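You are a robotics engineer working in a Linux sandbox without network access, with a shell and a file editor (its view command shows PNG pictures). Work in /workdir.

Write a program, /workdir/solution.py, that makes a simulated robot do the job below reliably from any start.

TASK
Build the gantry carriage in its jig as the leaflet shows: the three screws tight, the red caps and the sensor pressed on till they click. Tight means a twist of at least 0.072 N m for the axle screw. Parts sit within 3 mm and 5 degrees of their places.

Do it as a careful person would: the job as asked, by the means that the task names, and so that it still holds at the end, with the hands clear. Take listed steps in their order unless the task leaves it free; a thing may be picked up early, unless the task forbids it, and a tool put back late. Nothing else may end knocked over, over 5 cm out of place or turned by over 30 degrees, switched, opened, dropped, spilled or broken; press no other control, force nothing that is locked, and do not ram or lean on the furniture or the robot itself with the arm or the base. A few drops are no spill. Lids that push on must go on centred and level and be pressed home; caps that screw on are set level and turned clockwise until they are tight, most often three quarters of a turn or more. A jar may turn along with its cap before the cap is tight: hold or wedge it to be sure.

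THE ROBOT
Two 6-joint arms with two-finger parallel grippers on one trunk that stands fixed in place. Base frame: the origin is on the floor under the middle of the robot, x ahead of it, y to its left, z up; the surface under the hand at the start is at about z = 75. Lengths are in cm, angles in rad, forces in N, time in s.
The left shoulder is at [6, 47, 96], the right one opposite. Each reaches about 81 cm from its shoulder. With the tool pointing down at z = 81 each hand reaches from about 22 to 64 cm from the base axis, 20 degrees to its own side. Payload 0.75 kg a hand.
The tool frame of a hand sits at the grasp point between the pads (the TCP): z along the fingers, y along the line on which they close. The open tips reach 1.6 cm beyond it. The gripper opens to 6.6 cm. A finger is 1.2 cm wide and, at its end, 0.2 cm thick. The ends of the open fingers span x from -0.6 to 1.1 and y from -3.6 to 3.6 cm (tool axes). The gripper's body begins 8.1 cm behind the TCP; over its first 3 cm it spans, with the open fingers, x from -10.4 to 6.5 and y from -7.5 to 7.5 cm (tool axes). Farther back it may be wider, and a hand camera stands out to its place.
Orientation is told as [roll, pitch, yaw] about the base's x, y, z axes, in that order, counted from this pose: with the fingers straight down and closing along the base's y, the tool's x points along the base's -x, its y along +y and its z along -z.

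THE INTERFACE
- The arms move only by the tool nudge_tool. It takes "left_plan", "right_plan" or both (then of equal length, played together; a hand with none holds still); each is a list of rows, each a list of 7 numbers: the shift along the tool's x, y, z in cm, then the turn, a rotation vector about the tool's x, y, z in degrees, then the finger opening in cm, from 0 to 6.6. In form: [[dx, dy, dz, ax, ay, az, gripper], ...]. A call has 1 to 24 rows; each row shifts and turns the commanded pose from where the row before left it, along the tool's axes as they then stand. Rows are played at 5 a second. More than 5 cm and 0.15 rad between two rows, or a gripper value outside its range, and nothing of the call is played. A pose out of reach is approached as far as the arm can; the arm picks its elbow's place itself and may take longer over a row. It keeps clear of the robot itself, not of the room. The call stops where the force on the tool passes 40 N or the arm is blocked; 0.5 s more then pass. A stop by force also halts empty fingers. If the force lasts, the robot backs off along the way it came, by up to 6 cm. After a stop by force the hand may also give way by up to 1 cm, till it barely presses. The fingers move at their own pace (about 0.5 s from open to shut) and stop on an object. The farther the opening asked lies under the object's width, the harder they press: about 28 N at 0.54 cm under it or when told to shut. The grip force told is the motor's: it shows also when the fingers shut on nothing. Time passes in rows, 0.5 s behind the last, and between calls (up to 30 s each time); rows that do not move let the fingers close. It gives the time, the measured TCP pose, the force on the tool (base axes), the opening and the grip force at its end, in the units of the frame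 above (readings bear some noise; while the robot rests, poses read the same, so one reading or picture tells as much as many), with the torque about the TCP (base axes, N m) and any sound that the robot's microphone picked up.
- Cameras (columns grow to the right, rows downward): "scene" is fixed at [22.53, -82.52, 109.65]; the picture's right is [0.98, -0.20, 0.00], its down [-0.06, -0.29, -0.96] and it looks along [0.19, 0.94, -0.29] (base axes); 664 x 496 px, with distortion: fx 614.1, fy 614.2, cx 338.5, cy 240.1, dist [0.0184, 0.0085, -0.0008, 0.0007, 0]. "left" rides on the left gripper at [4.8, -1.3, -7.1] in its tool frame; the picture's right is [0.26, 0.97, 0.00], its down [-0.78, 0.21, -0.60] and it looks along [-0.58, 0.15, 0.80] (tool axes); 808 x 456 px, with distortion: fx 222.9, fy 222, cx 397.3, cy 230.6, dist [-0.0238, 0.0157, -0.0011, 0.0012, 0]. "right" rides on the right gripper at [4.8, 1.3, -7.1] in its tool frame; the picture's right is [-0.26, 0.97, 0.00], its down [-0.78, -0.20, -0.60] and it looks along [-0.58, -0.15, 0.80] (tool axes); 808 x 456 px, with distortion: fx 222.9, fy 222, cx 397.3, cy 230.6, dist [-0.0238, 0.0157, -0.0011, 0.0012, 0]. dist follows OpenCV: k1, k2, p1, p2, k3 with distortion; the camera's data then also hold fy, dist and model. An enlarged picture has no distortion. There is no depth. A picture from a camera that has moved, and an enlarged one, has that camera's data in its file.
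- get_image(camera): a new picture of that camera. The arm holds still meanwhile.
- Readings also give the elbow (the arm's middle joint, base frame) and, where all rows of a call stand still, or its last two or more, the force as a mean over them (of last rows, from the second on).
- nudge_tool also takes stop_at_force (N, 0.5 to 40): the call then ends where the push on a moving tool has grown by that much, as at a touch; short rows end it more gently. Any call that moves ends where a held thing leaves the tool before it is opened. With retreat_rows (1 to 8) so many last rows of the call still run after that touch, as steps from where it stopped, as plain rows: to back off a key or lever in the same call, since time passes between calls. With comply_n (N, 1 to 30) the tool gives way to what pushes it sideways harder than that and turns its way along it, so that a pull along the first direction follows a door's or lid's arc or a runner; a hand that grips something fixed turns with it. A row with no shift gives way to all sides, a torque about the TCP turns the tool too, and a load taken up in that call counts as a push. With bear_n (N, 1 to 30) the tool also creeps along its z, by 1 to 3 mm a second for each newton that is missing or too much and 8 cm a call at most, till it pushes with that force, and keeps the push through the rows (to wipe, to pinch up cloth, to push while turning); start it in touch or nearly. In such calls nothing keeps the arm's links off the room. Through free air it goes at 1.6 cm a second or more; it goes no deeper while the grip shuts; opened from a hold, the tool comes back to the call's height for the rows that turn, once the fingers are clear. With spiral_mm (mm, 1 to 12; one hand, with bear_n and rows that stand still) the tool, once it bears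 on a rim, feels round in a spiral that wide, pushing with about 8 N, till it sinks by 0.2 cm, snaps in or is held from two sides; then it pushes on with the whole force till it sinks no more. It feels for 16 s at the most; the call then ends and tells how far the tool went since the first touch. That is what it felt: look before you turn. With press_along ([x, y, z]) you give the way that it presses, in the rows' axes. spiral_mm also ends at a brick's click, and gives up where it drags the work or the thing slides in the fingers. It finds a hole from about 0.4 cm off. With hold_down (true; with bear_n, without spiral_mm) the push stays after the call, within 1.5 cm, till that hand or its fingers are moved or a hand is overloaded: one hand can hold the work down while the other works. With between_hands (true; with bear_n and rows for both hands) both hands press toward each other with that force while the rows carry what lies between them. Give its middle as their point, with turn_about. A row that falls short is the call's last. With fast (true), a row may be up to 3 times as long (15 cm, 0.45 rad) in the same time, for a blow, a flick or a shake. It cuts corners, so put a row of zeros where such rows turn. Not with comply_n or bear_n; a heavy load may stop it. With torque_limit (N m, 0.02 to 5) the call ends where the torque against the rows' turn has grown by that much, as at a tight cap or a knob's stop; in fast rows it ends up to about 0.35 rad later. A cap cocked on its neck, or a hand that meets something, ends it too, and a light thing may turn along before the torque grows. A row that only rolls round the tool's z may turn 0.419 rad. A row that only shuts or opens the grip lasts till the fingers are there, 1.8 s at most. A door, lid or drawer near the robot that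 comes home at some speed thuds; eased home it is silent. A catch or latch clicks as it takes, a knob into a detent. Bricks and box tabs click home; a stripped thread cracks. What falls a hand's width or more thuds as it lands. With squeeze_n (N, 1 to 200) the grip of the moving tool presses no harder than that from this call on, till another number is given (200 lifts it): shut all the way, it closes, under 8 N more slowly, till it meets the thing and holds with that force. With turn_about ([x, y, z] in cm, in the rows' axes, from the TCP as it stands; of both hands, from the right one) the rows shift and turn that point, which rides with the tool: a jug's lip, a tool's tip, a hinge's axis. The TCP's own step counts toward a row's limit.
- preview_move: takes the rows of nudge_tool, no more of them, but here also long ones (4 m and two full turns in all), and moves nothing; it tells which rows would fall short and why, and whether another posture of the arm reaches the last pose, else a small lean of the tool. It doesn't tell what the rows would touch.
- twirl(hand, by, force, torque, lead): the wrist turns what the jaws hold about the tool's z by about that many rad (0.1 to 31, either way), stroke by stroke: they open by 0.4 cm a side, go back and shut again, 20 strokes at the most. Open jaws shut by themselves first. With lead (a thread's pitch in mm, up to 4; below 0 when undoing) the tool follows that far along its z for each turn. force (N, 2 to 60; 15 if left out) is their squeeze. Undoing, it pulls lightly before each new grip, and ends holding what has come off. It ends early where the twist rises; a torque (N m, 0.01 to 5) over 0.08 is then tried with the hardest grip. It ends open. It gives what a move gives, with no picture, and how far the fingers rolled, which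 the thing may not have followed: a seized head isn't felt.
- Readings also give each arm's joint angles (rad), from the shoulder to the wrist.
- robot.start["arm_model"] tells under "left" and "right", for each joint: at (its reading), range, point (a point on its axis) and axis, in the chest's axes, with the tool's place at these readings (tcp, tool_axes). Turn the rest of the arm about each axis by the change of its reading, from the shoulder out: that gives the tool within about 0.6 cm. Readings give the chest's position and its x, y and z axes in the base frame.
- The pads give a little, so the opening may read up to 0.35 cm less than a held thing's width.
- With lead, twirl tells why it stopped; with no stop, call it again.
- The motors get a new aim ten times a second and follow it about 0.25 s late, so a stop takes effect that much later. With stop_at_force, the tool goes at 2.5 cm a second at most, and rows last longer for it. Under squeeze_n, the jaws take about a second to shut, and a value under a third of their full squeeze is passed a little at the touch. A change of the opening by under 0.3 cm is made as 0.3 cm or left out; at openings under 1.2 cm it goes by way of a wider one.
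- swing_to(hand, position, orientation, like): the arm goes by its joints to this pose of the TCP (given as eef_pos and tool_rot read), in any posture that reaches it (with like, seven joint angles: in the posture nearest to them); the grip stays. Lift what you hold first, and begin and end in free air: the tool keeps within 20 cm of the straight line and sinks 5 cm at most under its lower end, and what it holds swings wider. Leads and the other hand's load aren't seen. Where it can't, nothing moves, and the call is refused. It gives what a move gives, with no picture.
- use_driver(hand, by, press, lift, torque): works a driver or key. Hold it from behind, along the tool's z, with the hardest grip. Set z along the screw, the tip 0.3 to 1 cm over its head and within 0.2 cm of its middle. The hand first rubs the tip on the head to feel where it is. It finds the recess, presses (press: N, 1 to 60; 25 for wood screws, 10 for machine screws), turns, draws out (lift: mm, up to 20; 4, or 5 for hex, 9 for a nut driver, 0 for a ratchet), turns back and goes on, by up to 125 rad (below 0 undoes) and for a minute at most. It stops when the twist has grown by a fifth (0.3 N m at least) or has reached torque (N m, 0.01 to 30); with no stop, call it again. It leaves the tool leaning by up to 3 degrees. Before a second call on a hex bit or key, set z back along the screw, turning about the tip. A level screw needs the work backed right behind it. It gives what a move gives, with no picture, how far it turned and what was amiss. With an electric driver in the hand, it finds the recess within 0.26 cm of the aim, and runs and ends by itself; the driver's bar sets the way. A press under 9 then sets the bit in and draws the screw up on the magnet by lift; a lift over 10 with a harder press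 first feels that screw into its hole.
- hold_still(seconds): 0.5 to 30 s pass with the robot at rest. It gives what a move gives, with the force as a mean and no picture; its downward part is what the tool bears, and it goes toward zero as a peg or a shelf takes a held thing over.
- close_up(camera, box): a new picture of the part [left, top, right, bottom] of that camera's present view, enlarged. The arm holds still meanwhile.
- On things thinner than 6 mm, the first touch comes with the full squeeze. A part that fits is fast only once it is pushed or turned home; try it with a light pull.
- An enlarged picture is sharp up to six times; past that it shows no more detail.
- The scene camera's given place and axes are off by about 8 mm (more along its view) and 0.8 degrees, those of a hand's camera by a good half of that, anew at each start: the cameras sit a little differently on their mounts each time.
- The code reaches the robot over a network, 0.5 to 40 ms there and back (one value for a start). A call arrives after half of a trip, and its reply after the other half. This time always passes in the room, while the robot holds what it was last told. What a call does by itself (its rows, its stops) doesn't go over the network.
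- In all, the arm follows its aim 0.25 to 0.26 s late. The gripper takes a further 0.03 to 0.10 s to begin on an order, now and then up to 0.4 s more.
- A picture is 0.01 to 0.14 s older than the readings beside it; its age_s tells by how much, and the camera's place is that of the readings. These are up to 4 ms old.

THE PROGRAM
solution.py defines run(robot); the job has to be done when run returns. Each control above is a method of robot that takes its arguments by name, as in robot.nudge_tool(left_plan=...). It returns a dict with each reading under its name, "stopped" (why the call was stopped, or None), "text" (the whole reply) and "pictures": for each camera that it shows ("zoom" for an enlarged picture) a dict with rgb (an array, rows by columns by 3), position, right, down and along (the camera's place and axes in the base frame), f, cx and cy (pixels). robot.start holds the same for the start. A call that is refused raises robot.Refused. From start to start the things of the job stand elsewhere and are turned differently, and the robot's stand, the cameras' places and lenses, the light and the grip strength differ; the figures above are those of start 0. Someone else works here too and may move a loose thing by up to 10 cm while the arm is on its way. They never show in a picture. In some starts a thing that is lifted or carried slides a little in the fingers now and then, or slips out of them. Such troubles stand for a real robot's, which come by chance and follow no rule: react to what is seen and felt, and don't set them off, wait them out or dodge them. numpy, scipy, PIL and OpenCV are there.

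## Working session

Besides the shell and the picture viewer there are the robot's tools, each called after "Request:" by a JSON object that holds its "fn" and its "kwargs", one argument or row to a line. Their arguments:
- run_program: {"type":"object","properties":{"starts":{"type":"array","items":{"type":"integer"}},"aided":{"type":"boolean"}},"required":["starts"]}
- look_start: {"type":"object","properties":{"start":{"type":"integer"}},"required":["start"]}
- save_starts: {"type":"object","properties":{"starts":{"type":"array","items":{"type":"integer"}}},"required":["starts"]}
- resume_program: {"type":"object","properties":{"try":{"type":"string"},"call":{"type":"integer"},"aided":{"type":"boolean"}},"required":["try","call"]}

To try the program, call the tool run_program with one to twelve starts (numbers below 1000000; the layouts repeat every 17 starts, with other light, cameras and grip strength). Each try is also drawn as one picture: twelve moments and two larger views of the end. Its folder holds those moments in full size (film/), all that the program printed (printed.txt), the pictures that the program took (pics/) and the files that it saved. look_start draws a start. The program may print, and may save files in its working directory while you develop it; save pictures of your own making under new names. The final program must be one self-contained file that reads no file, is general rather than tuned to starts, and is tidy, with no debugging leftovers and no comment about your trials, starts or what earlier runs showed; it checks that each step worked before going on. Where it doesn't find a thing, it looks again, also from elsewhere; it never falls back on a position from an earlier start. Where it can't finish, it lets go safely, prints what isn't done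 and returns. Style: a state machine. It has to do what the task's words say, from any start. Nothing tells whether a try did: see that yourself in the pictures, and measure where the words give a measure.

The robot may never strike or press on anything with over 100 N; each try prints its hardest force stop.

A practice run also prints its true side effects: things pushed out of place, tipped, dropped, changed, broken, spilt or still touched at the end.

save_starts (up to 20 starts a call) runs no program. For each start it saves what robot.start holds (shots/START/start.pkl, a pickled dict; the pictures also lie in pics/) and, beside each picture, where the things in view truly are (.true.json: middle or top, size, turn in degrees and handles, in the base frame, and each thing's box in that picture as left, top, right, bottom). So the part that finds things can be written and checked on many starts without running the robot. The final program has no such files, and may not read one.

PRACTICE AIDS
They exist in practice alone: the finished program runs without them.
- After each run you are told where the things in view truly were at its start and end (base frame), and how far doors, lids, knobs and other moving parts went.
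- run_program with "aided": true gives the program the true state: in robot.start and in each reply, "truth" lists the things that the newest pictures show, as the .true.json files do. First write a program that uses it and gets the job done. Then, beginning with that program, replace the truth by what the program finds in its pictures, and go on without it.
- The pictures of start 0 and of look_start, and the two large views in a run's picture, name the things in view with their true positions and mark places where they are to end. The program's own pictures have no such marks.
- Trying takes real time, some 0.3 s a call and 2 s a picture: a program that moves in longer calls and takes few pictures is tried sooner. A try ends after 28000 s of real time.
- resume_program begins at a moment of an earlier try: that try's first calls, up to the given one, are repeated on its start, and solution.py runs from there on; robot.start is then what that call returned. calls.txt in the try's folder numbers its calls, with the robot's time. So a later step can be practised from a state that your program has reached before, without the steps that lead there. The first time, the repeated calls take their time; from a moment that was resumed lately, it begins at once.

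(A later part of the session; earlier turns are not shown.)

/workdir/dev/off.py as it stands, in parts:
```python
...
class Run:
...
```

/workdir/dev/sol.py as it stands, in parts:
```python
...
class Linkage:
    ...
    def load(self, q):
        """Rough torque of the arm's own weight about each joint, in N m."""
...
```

Request:
{"fn": "run_program", "kwargs": {
  "starts": [0,1,2,3,4,5,6,7,8],
  "aided": true
}}

```text
start 0: the program ran to its end; ended at 111 s after 109 calls; force stops 0; side effects: none; picture: runs/044_start0/film.png
truly, at the start (base frame, cm): round spacer middle [55.0, -5.9, 75.5], turned -25.0 degrees; round spacer middle [23.6, 1.4, 75.5], turned 62.0 degrees; hexagon spacer middle [45.6, 23.1, 75.5], turned 127.0 degrees; round spacer middle [52.0, 10.8, 75.5], turned 9.0 degrees; round spacer middle [37.6, 21.7, 75.5], turned -128.0 degrees; hexagon spacer middle [37.7, 13.6, 75.5], turned -111.0 degrees; guide wheel middle [56.5, -0.2, 75.5], turned 72.0 degrees; guide wheel middle [54.5, 32.7, 75.5], turned 161.0 degrees; guide wheel middle [34.5, 42.1, 75.5], turned 52.0 degrees; tool plate middle [28.4, 22.1, 76.6], turned -91.0 degrees; belt idler middle [32.5, -26.4, 75.7], turned -123.0 degrees; belt idler middle [36.9, -11.9, 75.7], turned 161.0 degrees; axle screw middle [49.8, -12.3, 75.3], turned -17.0 degrees; axle screw middle [31.9, -10.8, 75.3], turned 104.0 degrees; axle screw middle [27.5, -23.8, 75.3], turned -41.0 degrees; idler cap middle [46.5, 17.0, 75.5], turned 5.0 degrees
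truly, at the end (base frame, cm): round spacer middle [55.0, -5.9, 75.5], turned -25.0 degrees; round spacer middle [23.6, 1.4, 75.5], turned 62.0 degrees; hexagon spacer middle [45.6, 23.1, 75.5], turned 127.0 degrees; round spacer middle [52.0, 10.8, 75.5], turned 9.0 degrees; round spacer middle [37.6, 21.7, 75.5], turned -128.0 degrees; hexagon spacer middle [37.7, 13.6, 75.5], turned -111.0 degrees; guide wheel middle [56.5, -0.2, 75.5], turned 72.0 degrees; guide wheel middle [54.5, 32.7, 75.5], turned 161.0 degrees; guide wheel middle [34.5, 42.1, 75.5], turned 52.0 degrees; tool plate middle [28.4, 22.1, 76.6], turned -91.0 degrees; belt idler middle [32.5, -26.4, 75.7], turned -123.0 degrees; belt idler middle [36.9, -11.9, 75.7], turned 161.0 degrees; axle screw middle [49.8, -12.3, 75.3], turned -17.0 degrees; axle screw middle [31.9, -10.8, 75.3], turned 104.0 degrees; axle screw middle [27.5, -23.8, 75.3], turned -41.0 degrees; idler cap middle [46.5, 17.0, 75.5], turned 5.0 degrees
left 24 NEXT_STEP calls 109 cpu 7 wall 116 | parts [4, 2, 3, 1, 3, 2, 2, 1]

start 1: the program ran to its end; ended at 114 s after 110 calls; force stops 0; side effects: none; picture: runs/044_start1/film.png
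truly, at the start (base frame, cm): round spacer middle [56.6, -11.3, 75.5], turned -157.0 degrees; round spacer middle [48.6, 5.7, 75.5], turned -23.0 degrees; hexagon spacer middle [26.3, 7.6, 75.5], turned -156.0 degrees; round spacer middle [44.8, 8.4, 75.5], turned -116.0 degrees; round spacer middle [57.2, 21.8, 75.5], turned 110.0 degrees; hexagon spacer middle [23.3, 32.0, 75.5], turned 80.0 degrees; guide wheel middle [43.5, 17.9, 75.5], turned 2.0 degrees; guide wheel middle [47.1, 33.9, 75.5], turned 137.0 degrees; guide wheel middle [46.7, 26.5, 75.5], turned 69.0 degrees; tool plate middle [28.1, 19.3, 76.6], turned 100.0 degrees; belt idler middle [50.4, -6.6, 75.7], turned 178.0 degrees; belt idler middle [36.7, -23.1, 75.7], turned 5.0 degrees; axle screw middle [24.9, -8.2, 75.3], turned 51.0 degrees; axle screw middle [35.2, -27.6, 75.3], turned -51.0 degrees; axle screw middle [22.2, -25.2, 75.3], turned -165.0 degrees; idler cap middle [32.5, -31.6, 75.5], turned -165.0 degrees
truly, at the end (base frame, cm): round spacer middle [56.6, -11.3, 75.5], turned -157.0 degrees; round spacer middle [48.6, 5.7, 75.5], turned -23.0 degrees; hexagon spacer middle [26.3, 7.6, 75.5], turned -156.0 degrees; round spacer middle [44.8, 8.4, 75.5], turned -116.0 degrees; round spacer middle [57.2, 21.8, 75.5], turned 110.0 degrees; hexagon spacer middle [23.3, 32.0, 75.5], turned 80.0 degrees; guide wheel middle [43.5, 17.9, 75.5], turned 2.0 degrees; guide wheel middle [47.1, 33.9, 75.5], turned 137.0 degrees; guide wheel middle [46.7, 26.5, 75.5], turned 69.0 degrees; tool plate middle [28.1, 19.3, 76.6], turned 100.0 degrees; belt idler middle [50.4, -6.6, 75.7], turned 178.0 degrees; belt idler middle [36.7, -23.1, 75.7], turned 5.0 degrees; axle screw middle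 [24.9, -8.2, 75.3], turned 51.0 degrees; axle screw middle [35.2, -27.6, 75.3], turned -51.0 degrees; axle screw middle [22.2, -25.2, 75.3], turned -165.0 degrees; idler cap middle [32.5, -31.6, 75.5], turned -165.0 degrees
left 24 NEXT_STEP calls 110 cpu 8 wall 111 | parts [4, 1, 3, 1, 5, 2, 2, 1]

start 2: the program ran to its end; ended at 111 s after 112 calls; force stops 0; side effects: none; picture: runs/044_start2/film.png
truly, at the start (base frame, cm): round spacer middle [55.0, -9.8, 75.5], turned -167.0 degrees; round spacer middle [36.2, 18.0, 75.5], turned -166.0 degrees; hexagon spacer middle [56.2, 35.3, 75.5], turned -36.0 degrees; round spacer middle [23.7, 3.4, 75.5], turned 50.0 degrees; round spacer middle [31.9, 33.6, 75.5], turned -17.0 degrees; hexagon spacer middle [37.5, 13.9, 75.5], turned -122.0 degrees; guide wheel middle [39.7, 34.4, 75.5], turned -7.0 degrees; guide wheel middle [49.7, 6.4, 75.5], turned -130.0 degrees; guide wheel middle [46.5, 40.2, 75.5], turned -69.0 degrees; tool plate middle [25.4, 20.8, 76.6], turned -90.0 degrees; belt idler middle [22.4, -1.6, 75.7], turned -159.0 degrees; belt idler middle [29.6, 2.6, 75.7], turned -78.0 degrees; axle screw middle [51.9, -1.2, 75.3], turned 75.0 degrees; axle screw middle [31.7, -13.7, 75.3], turned 178.0 degrees; axle screw middle [26.0, -4.1, 75.3], turned 149.0 degrees; idler cap middle [59.1, -3.3, 75.5], turned -58.0 degrees
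truly, at the end (base frame, cm): round spacer middle [55.0, -9.8, 75.5], turned -167.0 degrees; round spacer middle [36.2, 18.0, 75.5], turned -166.0 degrees; hexagon spacer middle [56.2, 35.3, 75.5], turned -36.0 degrees; round spacer middle [23.7, 3.4, 75.5], turned 50.0 degrees; round spacer middle [31.9, 33.6, 75.5], turned -17.0 degrees; hexagon spacer middle [37.5, 13.9, 75.5], turned -122.0 degrees; guide wheel middle [39.7, 34.4, 75.5], turned -7.0 degrees; guide wheel middle [49.7, 6.4, 75.5], turned -130.0 degrees; guide wheel middle [46.5, 40.2, 75.5], turned -69.0 degrees; tool plate middle [25.4, 20.8, 76.6], turned -90.0 degrees; belt idler middle [22.4, -1.6, 75.7], turned -159.0 degrees; belt idler middle [29.6, 2.6, 75.7], turned -78.0 degrees; axle screw middle [51.9, -1.2, 75.3], turned 75.0 degrees; axle screw middle [31.7, -13.7, 75.3], turned 178.0 degrees; axle screw middle [26.0, -4.1, 75.3], turned 149.0 degrees; idler cap middle [59.1, -3.3, 75.5], turned -58.0 degrees
left 24 NEXT_STEP calls 112 cpu 8 wall 115 | parts [4, 2, 3, 1, 8, 2, 2, 1]

start 3: the program ran to its end; ended at 114 s after 109 calls; force stops 0; side effects: none; picture: runs/044_start3/film.png
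truly, at the start (base frame, cm): round spacer middle [41.9, -12.4, 75.5], turned -148.0 degrees; round spacer middle [50.8, 17.1, 75.5], turned 27.0 degrees; hexagon spacer middle [63.4, 15.4, 75.5], turned -120.0 degrees; round spacer middle [55.9, -5.3, 75.5], turned -27.0 degrees; round spacer middle [36.8, 34.9, 75.5], turned -85.0 degrees; hexagon spacer middle [61.6, 26.5, 75.5], turned 136.0 degrees; guide wheel middle [61.3, -7.3, 75.5], turned -99.0 degrees; guide wheel middle [60.2, 34.4, 75.5], turned 3.0 degrees; guide wheel middle [60.3, 10.2, 75.5], turned 166.0 degrees; tool plate middle [40.2, 25.1, 76.6], turned -176.0 degrees; belt idler middle [35.2, -27.5, 75.7], turned 113.0 degrees; belt idler middle [60.7, 2.8, 75.7], turned -113.0 degrees; axle screw middle [31.1, 8.4, 75.3], turned -103.0 degrees; axle screw middle [37.1, -13.0, 75.3], turned -38.0 degrees; axle screw middle [42.2, -17.0, 75.3], turned 132.0 degrees; idler cap middle [51.0, -10.2, 75.5], turned 49.0 degrees
truly, at the end (base frame, cm): round spacer middle [41.9, -12.4, 75.5], turned -148.0 degrees; round spacer middle [50.8, 17.1, 75.5], turned 27.0 degrees; hexagon spacer middle [63.4, 15.4, 75.5], turned -120.0 degrees; round spacer middle [55.9, -5.3, 75.5], turned -27.0 degrees; round spacer middle [36.8, 34.9, 75.5], turned -85.0 degrees; hexagon spacer middle [61.6, 26.5, 75.5], turned 136.0 degrees; guide wheel middle [61.3, -7.3, 75.5], turned -99.0 degrees; guide wheel middle [60.2, 34.4, 75.5], turned 3.0 degrees; guide wheel middle [60.3, 10.2, 75.5], turned 166.0 degrees; tool plate middle [40.2, 25.1, 76.6], turned -176.0 degrees; belt idler middle [35.2, -27.5, 75.7], turned 113.0 degrees; belt idler middle [60.7, 2.8, 75.7], turned -113.0 degrees; axle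 screw middle [31.1, 8.4, 75.3], turned -103.0 degrees; axle screw middle [37.1, -13.0, 75.3], turned -38.0 degrees; axle screw middle [42.2, -17.0, 75.3], turned 132.0 degrees; idler cap middle [51.0, -10.2, 75.5], turned 49.0 degrees
left 24 NEXT_STEP calls 109 cpu 8 wall 114 | parts [4, 2, 2, 1, 4, 2, 1, 1]

start 4: the program ran to its end; ended at 114 s after 111 calls; force stops 0; side effects: none; picture: runs/044_start4/film.png
truly, at the start (base frame, cm): round spacer middle [56.0, 21.5, 75.5], turned 178.0 degrees; round spacer middle [58.3, 42.3, 75.5], turned -107.0 degrees; hexagon spacer middle [44.5, 22.1, 75.5], turned -97.0 degrees; round spacer middle [44.5, -6.2, 75.5], turned 132.0 degrees; round spacer middle [57.3, -3.7, 75.5], turned 3.0 degrees; hexagon spacer middle [60.5, 15.5, 75.5], turned 151.0 degrees; guide wheel middle [48.6, 36.4, 75.5], turned 68.0 degrees; guide wheel middle [58.5, 8.8, 75.5], turned -23.0 degrees; guide wheel middle [35.8, 42.3, 75.5], turned 124.0 degrees; tool plate middle [32.4, 27.2, 76.6], turned -111.0 degrees; belt idler middle [31.7, 13.0, 75.7], turned -14.0 degrees; belt idler middle [28.4, -4.6, 75.7], turned -25.0 degrees; axle screw middle [53.8, -6.3, 75.3], turned -5.0 degrees; axle screw middle [43.3, -24.9, 75.3], turned 144.0 degrees; axle screw middle [45.2, -5.0, 75.4], turned -166.0 degrees; idler cap middle [57.6, 1.0, 75.5], turned 9.0 degrees
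truly, at the end (base frame, cm): round spacer middle [56.0, 21.5, 75.5], turned 178.0 degrees; round spacer middle [58.3, 42.3, 75.5], turned -107.0 degrees; hexagon spacer middle [44.5, 22.1, 75.5], turned -97.0 degrees; round spacer middle [44.5, -6.2, 75.5], turned 132.0 degrees; round spacer middle [57.3, -3.7, 75.5], turned 3.0 degrees; hexagon spacer middle [60.5, 15.5, 75.5], turned 151.0 degrees; guide wheel middle [48.6, 36.4, 75.5], turned 68.0 degrees; guide wheel middle [58.5, 8.8, 75.5], turned -23.0 degrees; guide wheel middle [35.8, 42.3, 75.5], turned 124.0 degrees; tool plate middle [32.4, 27.2, 76.6], turned -111.0 degrees; belt idler middle [31.7, 13.0, 75.7], turned -14.0 degrees; belt idler middle [28.4, -4.6, 75.7], turned -25.0 degrees; axle screw middle [53.8, -6.3, 75.3], turned -5.0 degrees; axle screw middle [43.3, -24.9, 75.3], turned 144.0 degrees; axle screw middle [45.2, -5.0, 75.4], turned -166.0 degrees; idler cap middle [57.6, 1.0, 75.5], turned 9.0 degrees
left 24 NEXT_STEP calls 111 cpu 7 wall 114 | parts [4, 2, 3, 1, 3, 3, 2, 1]

start 5: the program ran to its end; ended at 113 s after 108 calls; force stops 0; side effects: none; picture: runs/044_start5/film.png
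truly, at the start (base frame, cm): round spacer middle [54.5, 9.9, 75.5], turned -172.0 degrees; round spacer middle [38.7, 24.0, 75.5], turned 127.0 degrees; hexagon spacer middle [54.7, 28.6, 75.5], turned -93.0 degrees; round spacer middle [33.0, 23.4, 75.5], turned 75.0 degrees; round spacer middle [45.5, 48.4, 75.5], turned 26.0 degrees; hexagon spacer middle [60.6, 11.1, 75.5], turned -15.0 degrees; guide wheel middle [54.6, 22.1, 75.5], turned 176.0 degrees; guide wheel middle [54.6, 41.7, 75.5], turned 96.0 degrees; guide wheel middle [61.5, 46.2, 75.5], turned -10.0 degrees; tool plate middle [43.2, 33.9, 76.6], turned 22.0 degrees; belt idler middle [37.3, -0.9, 75.7], turned 73.0 degrees; belt idler middle [42.3, -2.9, 75.7], turned 56.0 degrees; axle screw middle [38.8, -23.8, 75.3], turned 98.0 degrees; axle screw middle [34.2, -17.0, 75.3], turned 122.0 degrees; axle screw middle [32.0, 13.7, 75.3], turned 82.0 degrees; idler cap middle [27.2, 7.5, 75.5], turned -118.0 degrees
truly, at the end (base frame, cm): round spacer middle [54.5, 9.9, 75.5], turned -172.0 degrees; round spacer middle [38.7, 24.0, 75.5], turned 127.0 degrees; hexagon spacer middle [54.7, 28.6, 75.5], turned -93.0 degrees; round spacer middle [33.0, 23.4, 75.5], turned 75.0 degrees; round spacer middle [45.5, 48.4, 75.5], turned 26.0 degrees; hexagon spacer middle [60.6, 11.1, 75.5], turned -15.0 degrees; guide wheel middle [54.6, 22.1, 75.5], turned 176.0 degrees; guide wheel middle [54.6, 41.7, 75.5], turned 96.0 degrees; guide wheel middle [61.5, 46.2, 75.5], turned -10.0 degrees; tool plate middle [43.2, 33.9, 76.6], turned 22.0 degrees; belt idler middle [37.3, -0.9, 75.7], turned 73.0 degrees; belt idler middle [42.3, -2.9, 75.7], turned 56.0 degrees; axle screw middle [38.8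, -23.8, 75.3], turned 98.0 degrees; axle screw middle [34.2, -17.0, 75.3], turned 122.0 degrees; axle screw middle [32.0, 13.7, 75.3], turned 82.0 degrees; idler cap middle [27.2, 7.5, 75.5], turned -118.0 degrees
left 24 NEXT_STEP calls 108 cpu 7 wall 108 | parts [4, 2, 3, 1, 3, 2, 2, 1]

start 6: the program ran to its end; ended at 117 s after 119 calls; force stops 0; side effects: none; picture: runs/044_start6/film.png
truly, at the start (base frame, cm): round spacer middle [30.0, -1.2, 75.5], turned 79.0 degrees; round spacer middle [30.8, -7.9, 75.5], turned -163.0 degrees; hexagon spacer middle [60.8, 8.9, 75.5], turned -99.0 degrees; round spacer middle [37.6, -21.4, 75.5], turned -153.0 degrees; round spacer middle [53.1, 5.8, 75.5], turned 127.0 degrees; hexagon spacer middle [49.7, 35.9, 75.5], turned 32.0 degrees; guide wheel middle [41.6, 32.4, 75.5], turned 21.0 degrees; guide wheel middle [62.4, 15.7, 75.5], turned -15.0 degrees; guide wheel middle [54.6, 28.6, 75.5], turned 142.0 degrees; tool plate middle [36.4, 17.3, 76.6], turned 60.0 degrees; belt idler middle [40.3, -36.2, 75.7], turned -120.0 degrees; belt idler middle [38.9, -30.4, 75.7], turned -172.0 degrees; axle screw middle [54.6, -12.0, 75.3], turned 52.0 degrees; axle screw middle [59.2, -13.1, 75.3], turned 24.0 degrees; axle screw middle [61.6, -0.4, 75.3], turned -38.0 degrees; idler cap middle [56.7, -7.3, 75.5], turned 163.0 degrees
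truly, at the end (base frame, cm): round spacer middle [30.0, -1.2, 75.5], turned 79.0 degrees; round spacer middle [30.8, -7.9, 75.5], turned -163.0 degrees; hexagon spacer middle [60.8, 8.9, 75.5], turned -99.0 degrees; round spacer middle [37.6, -21.4, 75.5], turned -153.0 degrees; round spacer middle [53.1, 5.8, 75.5], turned 127.0 degrees; hexagon spacer middle [49.7, 35.9, 75.5], turned 32.0 degrees; guide wheel middle [41.6, 32.4, 75.5], turned 21.0 degrees; guide wheel middle [62.4, 15.7, 75.5], turned -15.0 degrees; guide wheel middle [54.6, 28.6, 75.5], turned 142.0 degrees; tool plate middle [36.4, 17.3, 76.6], turned 60.0 degrees; belt idler middle [40.3, -36.2, 75.7], turned -120.0 degrees; belt idler middle [38.9, -30.4, 75.7], turned -172.0 degrees; axle screw middle [54.6, -12.0, 75.3], turned 52.0 degrees; axle screw middle [59.2, -13.1, 75.3], turned 24.0 degrees; axle screw middle [61.6, -0.4, 75.3], turned -38.0 degrees; idler cap middle [56.7, -7.3, 75.5], turned 163.0 degrees
left 24 NEXT_STEP calls 119 cpu 10 wall 121 | parts [4, 3, 3, 1, 5, 2, 2, 1]

start 7: the program ran to its end; ended at 111 s after 109 calls; force stops 0; side effects: none; picture: runs/044_start7/film.png
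truly, at the start (base frame, cm): round spacer middle [27.1, 2.2, 75.5], turned 119.0 degrees; round spacer middle [56.4, 29.0, 75.5], turned -1.0 degrees; hexagon spacer middle [52.9, 12.9, 75.5], turned -88.0 degrees; round spacer middle [56.9, 33.7, 75.5], turned -107.0 degrees; round spacer middle [48.8, 34.8, 75.5], turned -19.0 degrees; hexagon spacer middle [48.2, -4.6, 75.5], turned 109.0 degrees; guide wheel middle [52.4, 23.4, 75.5], turned 45.0 degrees; guide wheel middle [55.8, -8.0, 75.5], turned -102.0 degrees; guide wheel middle [39.8, 35.2, 75.5], turned 111.0 degrees; tool plate middle [35.1, 22.2, 76.6], turned -98.0 degrees; belt idler middle [28.1, 10.6, 75.7], turned 122.0 degrees; belt idler middle [50.1, -10.5, 75.7], turned 78.0 degrees; axle screw middle [57.2, 7.6, 75.3], turned -50.0 degrees; axle screw middle [28.8, -11.0, 75.3], turned -27.0 degrees; axle screw middle [40.6, -32.4, 75.3], turned 95.0 degrees; idler cap middle [23.5, 3.5, 75.5], turned 110.0 degrees
truly, at the end (base frame, cm): round spacer middle [27.1, 2.2, 75.5], turned 119.0 degrees; round spacer middle [56.4, 29.0, 75.5], turned -1.0 degrees; hexagon spacer middle [52.9, 12.9, 75.5], turned -88.0 degrees; round spacer middle [56.9, 33.7, 75.5], turned -107.0 degrees; round spacer middle [48.8, 34.8, 75.5], turned -19.0 degrees; hexagon spacer middle [48.2, -4.6, 75.5], turned 109.0 degrees; guide wheel middle [52.4, 23.4, 75.5], turned 45.0 degrees; guide wheel middle [55.8, -8.0, 75.5], turned -102.0 degrees; guide wheel middle [39.8, 35.2, 75.5], turned 111.0 degrees; tool plate middle [35.1, 22.2, 76.6], turned -98.0 degrees; belt idler middle [28.1, 10.6, 75.7], turned 122.0 degrees; belt idler middle [50.1, -10.5, 75.7], turned 78.0 degrees; axle screw middle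 [57.2, 7.6, 75.3], turned -50.0 degrees; axle screw middle [28.8, -11.0, 75.3], turned -27.0 degrees; axle screw middle [40.6, -32.4, 75.3], turned 95.0 degrees; idler cap middle [23.5, 3.5, 75.5], turned 110.0 degrees
left 24 NEXT_STEP calls 109 cpu 7 wall 115 | parts [4, 2, 3, 1, 3, 2, 2, 1]

start 8: the program ran to its end; ended at 111 s after 112 calls; force stops 0; side effects: none; picture: runs/044_start8/film.png
truly, at the start (base frame, cm): round spacer middle [29.4, -11.7, 75.5], turned 11.0 degrees; round spacer middle [43.1, 35.2, 75.5], turned -116.0 degrees; hexagon spacer middle [35.4, 6.4, 75.5], turned 164.0 degrees; round spacer middle [60.3, -3.8, 75.5], turned -175.0 degrees; round spacer middle [64.5, -14.8, 75.5], turned -86.0 degrees; hexagon spacer middle [59.3, -10.9, 75.5], turned -143.0 degrees; guide wheel middle [44.8, 9.9, 75.5], turned -140.0 degrees; guide wheel middle [52.5, 18.8, 75.5], turned -91.0 degrees; guide wheel middle [54.9, 5.8, 75.5], turned 24.0 degrees; tool plate middle [38.1, 24.1, 76.6], turned 167.0 degrees; belt idler middle [38.8, -31.6, 75.7], turned -49.0 degrees; belt idler middle [43.0, -20.0, 75.7], turned -130.0 degrees; axle screw middle [30.3, 8.3, 75.3], turned 179.0 degrees; axle screw middle [30.0, 2.6, 75.3], turned 171.0 degrees; axle screw middle [37.4, -16.7, 75.3], turned -161.0 degrees; idler cap middle [57.3, -14.8, 75.5], turned 92.0 degrees
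truly, at the end (base frame, cm): round spacer middle [29.4, -11.7, 75.5], turned 11.0 degrees; round spacer middle [43.1, 35.2, 75.5], turned -116.0 degrees; hexagon spacer middle [35.4, 6.4, 75.5], turned 164.0 degrees; round spacer middle [60.3, -3.8, 75.5], turned -175.0 degrees; hexagon spacer middle [59.3, -10.9, 75.5], turned -143.0 degrees; guide wheel middle [44.8, 9.9, 75.5], turned -140.0 degrees; guide wheel middle [52.5, 18.8, 75.5], turned -91.0 degrees; guide wheel middle [54.9, 5.8, 75.5], turned 24.0 degrees; tool plate middle [38.1, 24.1, 76.6], turned 167.0 degrees; belt idler middle [38.8, -31.6, 75.7], turned -49.0 degrees; belt idler middle [43.0, -20.0, 75.7], turned -130.0 degrees; axle screw middle [30.3, 8.3, 75.3], turned 179.0 degrees; axle screw middle [30.0, 2.6, 75.3], turned 171.0 degrees; axle screw middle [37.4, -16.7, 75.3], turned -161.0 degrees; idler cap middle [57.3, -14.8, 75.5], turned 92.0 degrees; idler cap middle [26.6, -25.1, 75.5], turned -71.0 degrees
left 24 NEXT_STEP calls 112 cpu 8 wall 113 | parts [4, 2, 3, 1, 5, 2, 2, 0]
```

Request:
{"fn": "run_program", "kwargs": {
  "starts": [9,10,11,12,13,14,15,16],
  "aided": true
}}

```text
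start 9: the program ran to its end; ended at 110 s after 108 calls; force stops 0; side effects: none; picture: runs/045_start9/film.png
truly, at the start (base frame, cm): round spacer middle [27.1, -9.5, 75.5], turned 35.0 degrees; round spacer middle [43.2, 15.3, 75.5], turned 42.0 degrees; hexagon spacer middle [55.1, -5.0, 75.5], turned 140.0 degrees; round spacer middle [55.9, -12.9, 75.5], turned 166.0 degrees; round spacer middle [54.8, 4.1, 75.5], turned -93.0 degrees; hexagon spacer middle [50.9, -16.2, 75.5], turned 3.0 degrees; guide wheel middle [45.7, 5.2, 75.5], turned 12.0 degrees; guide wheel middle [29.1, 2.0, 75.5], turned 137.0 degrees; guide wheel middle [50.2, 19.9, 75.5], turned -154.0 degrees; tool plate middle [30.9, 15.0, 76.6], turned 49.0 degrees; belt idler middle [33.9, -47.1, 75.7], turned -85.0 degrees; belt idler middle [32.4, -28.5, 75.7], turned -35.0 degrees; axle screw middle [50.5, -9.9, 75.3], turned -4.0 degrees; axle screw middle [39.7, -25.5, 75.3], turned -15.0 degrees; axle screw middle [48.1, -2.6, 75.3], turned -39.0 degrees; idler cap middle [28.8, -39.4, 75.5], turned 125.0 degrees
truly, at the end (base frame, cm): round spacer middle [27.1, -9.5, 75.5], turned 35.0 degrees; round spacer middle [43.2, 15.3, 75.5], turned 42.0 degrees; hexagon spacer middle [55.1, -5.0, 75.5], turned 140.0 degrees; round spacer middle [55.9, -12.9, 75.5], turned 166.0 degrees; round spacer middle [54.8, 4.1, 75.5], turned -93.0 degrees; hexagon spacer middle [50.9, -16.2, 75.5], turned 3.0 degrees; guide wheel middle [45.7, 5.2, 75.5], turned 12.0 degrees; guide wheel middle [29.1, 2.0, 75.5], turned 137.0 degrees; guide wheel middle [50.2, 19.9, 75.5], turned -154.0 degrees; tool plate middle [30.9, 15.0, 76.6], turned 49.0 degrees; belt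 idler middle [33.9, -47.1, 75.7], turned -85.0 degrees; belt idler middle [32.4, -28.5, 75.7], turned -35.0 degrees; axle screw middle [50.5, -9.9, 75.3], turned -4.0 degrees; axle screw middle [39.7, -25.5, 75.3], turned -15.0 degrees; axle screw middle [48.1, -2.6, 75.3], turned -39.0 degrees; idler cap middle [28.8, -39.4, 75.5], turned 125.0 degrees
left 24 NEXT_STEP calls 108 cpu 7 wall 103 | parts [4, 2, 3, 1, 4, 2, 2, 1]

start 10: the program ran to its end; ended at 109 s after 105 calls; force stops 0; side effects: none; picture: runs/045_start10/film.png
truly, at the start (base frame, cm): round spacer middle [30.5, -19.4, 75.5], turned -173.0 degrees; round spacer middle [46.3, -21.0, 75.5], turned 128.0 degrees; hexagon spacer middle [53.6, -2.8, 75.5], turned -168.0 degrees; round spacer middle [23.5, -12.6, 75.5], turned -91.0 degrees; round spacer middle [28.0, -9.8, 75.5], turned -39.0 degrees; hexagon spacer middle [27.3, 25.7, 75.5], turned 47.0 degrees; guide wheel middle [41.2, 2.1, 75.5], turned -31.0 degrees; guide wheel middle [51.1, 4.7, 75.5], turned 80.0 degrees; guide wheel middle [41.5, 17.6, 75.5], turned -72.0 degrees; tool plate middle [29.6, 9.9, 76.6], turned -99.0 degrees; belt idler middle [25.1, -19.6, 75.7], turned 82.0 degrees; belt idler middle [58.0, -33.0, 75.7], turned -154.0 degrees; axle screw middle [32.1, -9.8, 75.7], turned -164.0 degrees; axle screw middle [56.2, -10.6, 75.3], turned 131.0 degrees; axle screw middle [41.3, -41.4, 75.3], turned -37.0 degrees; idler cap middle [37.3, -30.8, 75.5], turned -15.0 degrees
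truly, at the end (base frame, cm): round spacer middle [30.5, -19.4, 75.5], turned -173.0 degrees; round spacer middle [46.3, -21.0, 75.5], turned 128.0 degrees; hexagon spacer middle [53.6, -2.8, 75.5], turned -168.0 degrees; round spacer middle [23.5, -12.6, 75.5], turned -91.0 degrees; round spacer middle [28.0, -9.8, 75.5], turned -39.0 degrees; hexagon spacer middle [27.3, 25.7, 75.5], turned 47.0 degrees; guide wheel middle [41.2, 2.1, 75.5], turned -31.0 degrees; guide wheel middle [51.1, 4.7, 75.5], turned 80.0 degrees; guide wheel middle [41.5, 17.6, 75.5], turned -72.0 degrees; tool plate middle [29.6, 9.9, 76.6], turned -99.0 degrees; belt idler middle [25.1, -19.6, 75.7], turned 82.0 degrees; belt idler middle [58.0, -33.0, 75.7], turned -154.0 degrees; axle screw middle [32.1, -9.8, 75.7], turned -164.0 degrees; axle screw middle [56.2, -10.6, 75.3], turned 131.0 degrees; axle screw middle [41.3, -41.4, 75.3], turned -37.0 degrees; idler cap middle [37.3, -30.8, 75.5], turned -15.0 degrees
left 24 NEXT_STEP calls 105 cpu 6 wall 101 | parts [4, 2, 3, 1, 3, 1, 2, 1]

start 11: the program ran to its end; ended at 3 s after 4 calls; force stops 0; side effects: none; picture: runs/045_start11/film.png
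truly, at the start (base frame, cm): round spacer middle [48.5, 20.6, 75.5], turned -98.0 degrees; round spacer middle [31.5, 11.1, 75.5], turned 97.0 degrees; hexagon spacer middle [55.9, 14.4, 75.5], turned -160.0 degrees; round spacer middle [41.9, 21.1, 75.5], turned 133.0 degrees; round spacer middle [31.0, 26.3, 75.5], turned -126.0 degrees; hexagon spacer middle [60.4, 2.0, 75.5], turned -87.0 degrees; guide wheel middle [33.1, 3.8, 75.5], turned -153.0 degrees; guide wheel middle [55.8, 25.6, 75.5], turned -108.0 degrees; guide wheel middle [51.6, 32.8, 75.5], turned 112.0 degrees; tool plate middle [36.8, 39.7, 76.6], turned -137.0 degrees; belt idler middle [42.0, 27.4, 75.7], turned 82.0 degrees; belt idler middle [56.1, -0.7, 75.7], turned 68.0 degrees; axle screw middle [32.3, -1.8, 75.3], turned 171.0 degrees; axle screw middle [37.9, -18.9, 75.3], turned -163.0 degrees; axle screw middle [29.7, -9.2, 75.3], turned 130.0 degrees; idler cap middle [54.5, 20.8, 75.5], turned -17.0 degrees
truly, at the end (base frame, cm): round spacer middle [48.5, 20.6, 75.5], turned -98.0 degrees; round spacer middle [31.5, 11.1, 75.5], turned 97.0 degrees; hexagon spacer middle [55.9, 14.4, 75.5], turned -160.0 degrees; round spacer middle [41.9, 21.1, 75.5], turned 133.0 degrees; round spacer middle [31.0, 26.3, 75.5], turned -126.0 degrees; hexagon spacer middle [60.4, 2.0, 75.5], turned -87.0 degrees; guide wheel middle [33.1, 3.8, 75.5], turned -153.0 degrees; guide wheel middle [55.8, 25.6, 75.5], turned -108.0 degrees; guide wheel middle [51.6, 32.8, 75.5], turned 112.0 degrees; tool plate middle [36.8, 39.7, 76.6], turned -137.0 degrees; belt idler middle [42.0, 27.4, 75.7], turned 82.0 degrees; belt idler middle [56.1, -0.7, 75.7], turned 68.0 degrees; axle screw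 middle [32.3, -1.8, 75.3], turned 171.0 degrees; axle screw middle [37.9, -18.9, 75.3], turned -163.0 degrees; axle screw middle [29.7, -9.2, 75.3], turned 130.0 degrees; idler cap middle [54.5, 20.8, 75.5], turned -17.0 degrees
left 24 PREPARE calls 4 cpu 0 wall 2 | ~~~~~^^
Refused: NaN is not a number from -17.4533 to 17.4533

start 12: the program ran to its end; ended at 112 s after 106 calls; force stops 0; side effects: none; picture: runs/045_start12/film.png
truly, at the start (base frame, cm): round spacer middle [45.6, 31.6, 75.5], turned -162.0 degrees; round spacer middle [25.9, 2.5, 75.5], turned -40.0 degrees; hexagon spacer middle [52.6, 16.5, 75.5], turned -66.0 degrees; round spacer middle [39.1, 28.6, 75.5], turned -146.0 degrees; round spacer middle [47.9, -16.2, 75.5], turned 180.0 degrees; hexagon spacer middle [43.1, 25.1, 75.5], turned 66.0 degrees; guide wheel middle [52.5, -3.1, 75.5], turned -168.0 degrees; guide wheel middle [56.2, 3.1, 75.5], turned 18.0 degrees; guide wheel middle [39.3, 10.0, 75.5], turned -24.0 degrees; tool plate middle [27.5, 14.7, 76.6], turned -89.0 degrees; belt idler middle [33.4, -32.2, 75.7], turned 136.0 degrees; belt idler middle [27.5, -18.3, 75.7], turned -113.0 degrees; axle screw middle [35.0, -19.4, 75.3], turned -147.0 degrees; axle screw middle [52.5, -8.3, 75.3], turned 90.0 degrees; axle screw middle [48.5, -11.7, 75.3], turned 88.0 degrees; idler cap middle [56.7, -13.8, 75.5], turned -101.0 degrees
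truly, at the end (base frame, cm): round spacer middle [45.6, 31.6, 75.5], turned -162.0 degrees; round spacer middle [25.9, 2.5, 75.5], turned -40.0 degrees; hexagon spacer middle [52.6, 16.5, 75.5], turned -66.0 degrees; round spacer middle [39.1, 28.6, 75.5], turned -146.0 degrees; round spacer middle [47.9, -16.2, 75.5], turned 180.0 degrees; hexagon spacer middle [43.1, 25.1, 75.5], turned 66.0 degrees; guide wheel middle [52.5, -3.1, 75.5], turned -168.0 degrees; guide wheel middle [56.2, 3.1, 75.5], turned 18.0 degrees; guide wheel middle [39.3, 10.0, 75.5], turned -24.0 degrees; tool plate middle [27.5, 14.7, 76.6], turned -89.0 degrees; belt idler middle [33.4, -32.2, 75.7], turned 136.0 degrees; belt idler middle [27.5, -18.3, 75.7], turned -113.0 degrees; axle screw middle [35.0, -19.4, 75.3], turned -147.0 degrees; axle screw middle [52.5, -8.3, 75.3], turned 90.0 degrees; axle screw middle [48.5, -11.7, 75.3], turned 88.0 degrees; idler cap middle [56.7, -13.8, 75.5], turned -101.0 degrees
left 24 NEXT_STEP calls 106 cpu 6 wall 105 | parts [4, 2, 3, 1, 3, 2, 2, 1]

start 13: the program ran to its end; ended at 111 s after 117 calls; force stops 0; side effects: none; picture: runs/045_start13/film.png
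truly, at the start (base frame, cm): round spacer middle [56.9, 13.2, 75.5], turned -167.0 degrees; round spacer middle [56.9, -2.5, 75.5], turned 107.0 degrees; hexagon spacer middle [66.0, 27.9, 75.5], turned 15.0 degrees; round spacer middle [37.2, 29.4, 75.5], turned 96.0 degrees; round spacer middle [31.4, 0.8, 75.5], turned 110.0 degrees; hexagon spacer middle [46.2, 24.0, 75.5], turned -152.0 degrees; guide wheel middle [45.2, 15.2, 75.5], turned -58.0 degrees; guide wheel middle [39.2, 35.4, 75.5], turned 108.0 degrees; guide wheel middle [58.6, 18.6, 75.5], turned -82.0 degrees; tool plate middle [31.7, 14.9, 76.6], turned -92.0 degrees; belt idler middle [54.9, -10.5, 75.7], turned 103.0 degrees; belt idler middle [45.4, -37.0, 75.7], turned 162.0 degrees; axle screw middle [52.1, -15.0, 75.3], turned 30.0 degrees; axle screw middle [55.8, 4.5, 75.3], turned -52.0 degrees; axle screw middle [29.3, -15.8, 75.3], turned 170.0 degrees; idler cap middle [40.6, -37.1, 75.5], turned -43.0 degrees
truly, at the end (base frame, cm): round spacer middle [56.9, 13.2, 75.5], turned -167.0 degrees; round spacer middle [56.9, -2.5, 75.5], turned 107.0 degrees; hexagon spacer middle [66.0, 27.9, 75.5], turned 15.0 degrees; round spacer middle [37.2, 29.4, 75.5], turned 96.0 degrees; round spacer middle [31.4, 0.8, 75.5], turned 110.0 degrees; hexagon spacer middle [46.2, 24.0, 75.5], turned -152.0 degrees; guide wheel middle [45.2, 15.2, 75.5], turned -58.0 degrees; guide wheel middle [39.2, 35.4, 75.5], turned 108.0 degrees; guide wheel middle [58.6, 18.6, 75.5], turned -82.0 degrees; tool plate middle [31.7, 14.9, 76.6], turned -92.0 degrees; belt idler middle [54.9, -10.5, 75.7], turned 103.0 degrees; belt idler middle [45.4, -37.0, 75.7], turned 162.0 degrees; axle screw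 middle [52.1, -15.0, 75.3], turned 30.0 degrees; axle screw middle [55.8, 4.5, 75.3], turned -52.0 degrees; axle screw middle [29.3, -15.8, 75.3], turned 170.0 degrees; idler cap middle [40.6, -37.1, 75.5], turned -43.0 degrees
left 24 NEXT_STEP calls 117 cpu 8 wall 120 | parts [5, 2, 2, 1, 9, 2, 2, 1]

start 14: the program ran to its end; ended at 111 s after 107 calls; force stops 0; side effects: none; picture: runs/045_start14/film.png
truly, at the start (base frame, cm): round spacer middle [31.7, -13.9, 75.5], turned 30.0 degrees; round spacer middle [48.6, -1.1, 75.5], turned -112.0 degrees; hexagon spacer middle [46.3, 18.2, 75.5], turned 47.0 degrees; round spacer middle [50.3, 19.2, 75.5], turned 103.0 degrees; round spacer middle [54.3, 10.5, 75.5], turned 167.0 degrees; hexagon spacer middle [22.7, 1.2, 75.5], turned 2.0 degrees; guide wheel middle [28.5, 5.9, 75.5], turned -80.0 degrees; guide wheel middle [39.8, 26.0, 75.5], turned -176.0 degrees; guide wheel middle [29.5, 34.2, 75.5], turned 67.0 degrees; tool plate middle [28.8, 21.3, 76.6], turned -101.0 degrees; belt idler middle [52.7, 5.5, 75.7], turned 11.0 degrees; belt idler middle [37.1, -19.5, 75.7], turned -152.0 degrees; axle screw middle [56.9, -1.6, 75.3], turned 74.0 degrees; axle screw middle [49.1, -9.0, 75.3], turned 126.0 degrees; axle screw middle [31.3, -25.8, 75.3], turned 101.0 degrees; idler cap middle [21.3, -32.1, 75.5], turned 138.0 degrees
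truly, at the end (base frame, cm): round spacer middle [31.7, -13.9, 75.5], turned 30.0 degrees; round spacer middle [48.6, -1.1, 75.5], turned -112.0 degrees; hexagon spacer middle [46.3, 18.2, 75.5], turned 47.0 degrees; round spacer middle [50.3, 19.2, 75.5], turned 103.0 degrees; round spacer middle [54.3, 10.5, 75.5], turned 167.0 degrees; hexagon spacer middle [22.7, 1.2, 75.5], turned 2.0 degrees; guide wheel middle [28.5, 5.9, 75.5], turned -80.0 degrees; guide wheel middle [39.8, 26.0, 75.5], turned -176.0 degrees; guide wheel middle [29.5, 34.2, 75.5], turned 67.0 degrees; tool plate middle [28.8, 21.3, 76.6], turned -101.0 degrees; belt idler middle [52.7, 5.5, 75.7], turned 11.0 degrees; belt idler middle [37.1, -19.5, 75.7], turned -152.0 degrees; axle screw middle [56.9, -1.6, 75.3], turned 74.0 degrees; axle screw middle [49.1, -9.0, 75.3], turned 126.0 degrees; axle screw middle [31.3, -25.8, 75.3], turned 101.0 degrees; idler cap middle [21.3, -32.1, 75.5], turned 138.0 degrees
left 24 NEXT_STEP calls 107 cpu 6 wall 103 | parts [4, 2, 3, 1, 4, 2, 1, 0]

start 15: the program ran to its end; ended at 110 s after 107 calls; force stops 0; side effects: none; picture: runs/045_start15/film.png
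truly, at the start (base frame, cm): round spacer middle [46.3, 6.6, 75.5], turned 81.0 degrees; round spacer middle [38.2, -16.2, 75.5], turned -166.0 degrees; hexagon spacer middle [27.1, 0.6, 75.5], turned -81.0 degrees; round spacer middle [41.1, 10.7, 75.5], turned 105.0 degrees; round spacer middle [27.3, 5.0, 75.5], turned 139.0 degrees; hexagon spacer middle [46.3, 11.0, 75.5], turned 16.0 degrees; guide wheel middle [26.5, -10.8, 75.5], turned -28.0 degrees; guide wheel middle [36.3, 34.8, 75.5], turned -108.0 degrees; guide wheel middle [46.7, 32.7, 75.5], turned 67.0 degrees; tool plate middle [28.2, 17.9, 76.6], turned -86.0 degrees; belt idler middle [50.9, -6.7, 75.7], turned 110.0 degrees; belt idler middle [32.0, -27.7, 75.7], turned -143.0 degrees; axle screw middle [23.1, -18.7, 75.3], turned -54.0 degrees; axle screw middle [39.2, -35.6, 75.3], turned -56.0 degrees; axle screw middle [39.2, -40.9, 75.3], turned 1.0 degrees; idler cap middle [53.9, -15.3, 75.5], turned 111.0 degrees
truly, at the end (base frame, cm): round spacer middle [46.3, 6.6, 75.5], turned 81.0 degrees; round spacer middle [38.2, -16.2, 75.5], turned -166.0 degrees; hexagon spacer middle [27.1, 0.6, 75.5], turned -81.0 degrees; round spacer middle [41.1, 10.7, 75.5], turned 105.0 degrees; round spacer middle [27.3, 5.0, 75.5], turned 139.0 degrees; hexagon spacer middle [46.3, 11.0, 75.5], turned 16.0 degrees; guide wheel middle [26.5, -10.8, 75.5], turned -28.0 degrees; guide wheel middle [36.3, 34.8, 75.5], turned -108.0 degrees; guide wheel middle [46.7, 32.7, 75.5], turned 67.0 degrees; tool plate middle [28.2, 17.9, 76.6], turned -86.0 degrees; belt idler middle [50.9, -6.7, 75.7], turned 110.0 degrees; belt idler middle [32.0, -27.7, 75.7], turned -143.0 degrees; axle screw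 middle [23.1, -18.7, 75.3], turned -54.0 degrees; axle screw middle [39.2, -35.6, 75.3], turned -56.0 degrees; axle screw middle [39.2, -40.9, 75.3], turned 1.0 degrees; idler cap middle [53.9, -15.3, 75.5], turned 111.0 degrees
left 24 NEXT_STEP calls 107 cpu 6 wall 103 | parts [4, 2, 3, 1, 3, 2, 2, 0]

start 16: the program ran to its end; ended at 114 s after 113 calls; force stops 0; side effects: none; picture: runs/045_start16/film.png
truly, at the start (base frame, cm): round spacer middle [47.5, 34.3, 75.5], turned -3.0 degrees; round spacer middle [41.5, 32.1, 75.5], turned -117.0 degrees; hexagon spacer middle [57.6, 23.7, 75.5], turned -85.0 degrees; round spacer middle [55.5, 32.9, 75.5], turned 65.0 degrees; round spacer middle [30.5, 36.2, 75.5], turned 46.0 degrees; hexagon spacer middle [53.2, 20.9, 75.5], turned -128.0 degrees; guide wheel middle [28.9, 13.8, 75.5], turned -173.0 degrees; guide wheel middle [57.5, 4.5, 75.5], turned -122.0 degrees; guide wheel middle [46.7, 18.4, 75.5], turned -160.0 degrees; tool plate middle [30.7, 24.7, 76.6], turned -91.0 degrees; belt idler middle [29.0, -31.0, 75.7], turned -83.0 degrees; belt idler middle [26.4, 3.2, 75.7], turned -70.0 degrees; axle screw middle [29.9, -10.5, 75.3], turned -41.0 degrees; axle screw middle [31.8, -18.2, 75.3], turned 83.0 degrees; axle screw middle [62.8, -3.7, 75.3], turned 88.0 degrees; idler cap middle [41.3, -26.8, 75.5], turned -132.0 degrees
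truly, at the end (base frame, cm): round spacer middle [47.5, 34.3, 75.5], turned -3.0 degrees; round spacer middle [41.5, 32.1, 75.5], turned -117.0 degrees; hexagon spacer middle [57.6, 23.7, 75.5], turned -85.0 degrees; round spacer middle [55.5, 32.9, 75.5], turned 65.0 degrees; round spacer middle [30.5, 36.2, 75.5], turned 46.0 degrees; hexagon spacer middle [53.2, 20.9, 75.5], turned -128.0 degrees; guide wheel middle [28.9, 13.8, 75.5], turned -173.0 degrees; guide wheel middle [57.5, 4.5, 75.5], turned -122.0 degrees; guide wheel middle [46.7, 18.4, 75.5], turned -160.0 degrees; tool plate middle [30.7, 24.7, 76.6], turned -91.0 degrees; belt idler middle [29.0, -31.0, 75.7], turned -83.0 degrees; belt idler middle [26.4, 3.2, 75.7], turned -70.0 degrees; axle screw middle [29.9, -10.5, 75.3], turned -41.0 degrees; axle screw middle [31.8, -18.2, 75.3], turned 83.0 degrees; axle screw middle [62.8, -3.7, 75.3], turned 88.0 degrees; idler cap middle [41.3, -26.8, 75.5], turned -132.0 degrees
left 24 NEXT_STEP calls 113 cpu 8 wall 111 | parts [4, 2, 3, 1, 4, 2, 2, 1]
```

```bash
cd /workdir/dev; cat runs 2>/dev/null; cat ../runs/045_start11/calls.txt | cut -c1-300; python3 - <<'EOF'
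from off import *
for s in range(17):
    st=pickle.load(open(f'/workdir/shots/{s}/start.pkl','rb'))
    print(s,st['left_eef_pos'],st['right_eef_pos'],np.array(st['right_joint angles']))
R=Run('044_start0'); print(R.D['truth'][3][2][:2])
EOF
```

```text
1 0.8 s swing_to
2 2.5 s nudge_tool
3 3.2 s nudge_tool
0 [32.88, 13.03, 101.99] [33.02, -12.52, 104.47] [0.91 0.29 0.   1.23 0.   1.64 0.9 ]
1 [35.5, 22.06, 106.48] [33.47, -10.84, 98.5] [0.92 0.36 0.   1.33 0.   1.48 0.92]
2 [36.0, 21.28, 103.08] [33.49, -10.97, 99.32] [0.92 0.35 0.   1.31 0.   1.5  0.91]
3 [36.98, 25.38, 107.19] [32.98, -12.42, 99.5] [0.91 0.3  0.   1.39 0.   1.48 0.9 ]
4 [31.39, 16.49, 106.75] [34.39, -7.28, 96.19] [ 0.95  0.49  0.    1.19 -0.    1.48  0.95]
5 [45.49, 39.3, 101.5] [34.97, -2.98, 96.06] [0.99 0.67 0.   0.9  0.   1.6  0.98]
6 [32.53, 13.87, 99.83] [32.99, -12.51, 100.89] [0.91 0.29 0.   1.35 0.   1.52 0.9 ]
7 [47.84, 34.58, 99.3] [35.01, -2.87, 98.41] [0.99 0.68 0.   0.81 0.   1.69 0.98]
8 [33.81, 10.32, 103.35] [35.01, -22.77, 107.36] [0.69 0.08 0.   1.43 0.   1.66 0.69]
9 [33.86, 9.83, 102.09] [32.55, -13.66, 98.6] [0.9  0.26 0.   1.48 0.   1.43 0.89]
10 [28.68, 3.53, 104.03] [39.84, -29.87, 101.79] [0.47 0.09 0.   1.6  0.   1.47 0.47]
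11 [33.93, 30.71, 104.68] [35.08, -0.16, 96.04] [1.02 0.81 0.   0.63 0.   1.72 1.  ]
12 [33.2, 11.97, 100.1] [37.8, -17.62, 100.19] [0.74 0.28 0.   1.4  0.   1.49 0.74]
13 [25.97, 12.89, 109.02] [27.73, -7.94, 106.55] [1.06 0.33 0.   1.1  0.   1.73 1.06]
14 [26.31, 12.15, 108.27] [33.29, -11.77, 102.15] [0.91 0.32 0.   1.27 0.   1.58 0.91]
15 [27.12, 10.17, 107.99] [32.85, -12.95, 100.8] [0.9  0.27 0.   1.38 0.   1.51 0.9 ]
16 [41.85, 38.44, 104.52] [28.76, -0.81, 103.36] [1.11 0.65 0.   0.69 0.   1.83 1.1 ]
[{'name': 'round spacer', 'centre': [55.0, -5.9, 75.5], 'size': [1.6, 1.6, 1.0], 'yaw': -25.0, 'tilt': 0, 'foot_top_z': [75.0, 76.0]}, {'name': 'round spacer', 'centre': [23.6, 1.4, 75.5], 'size': [1.6, 1.6, 1.0], 'yaw': 62.0, 'tilt': 0, 'foot_top_z': [75.0, 76.0]}]
```

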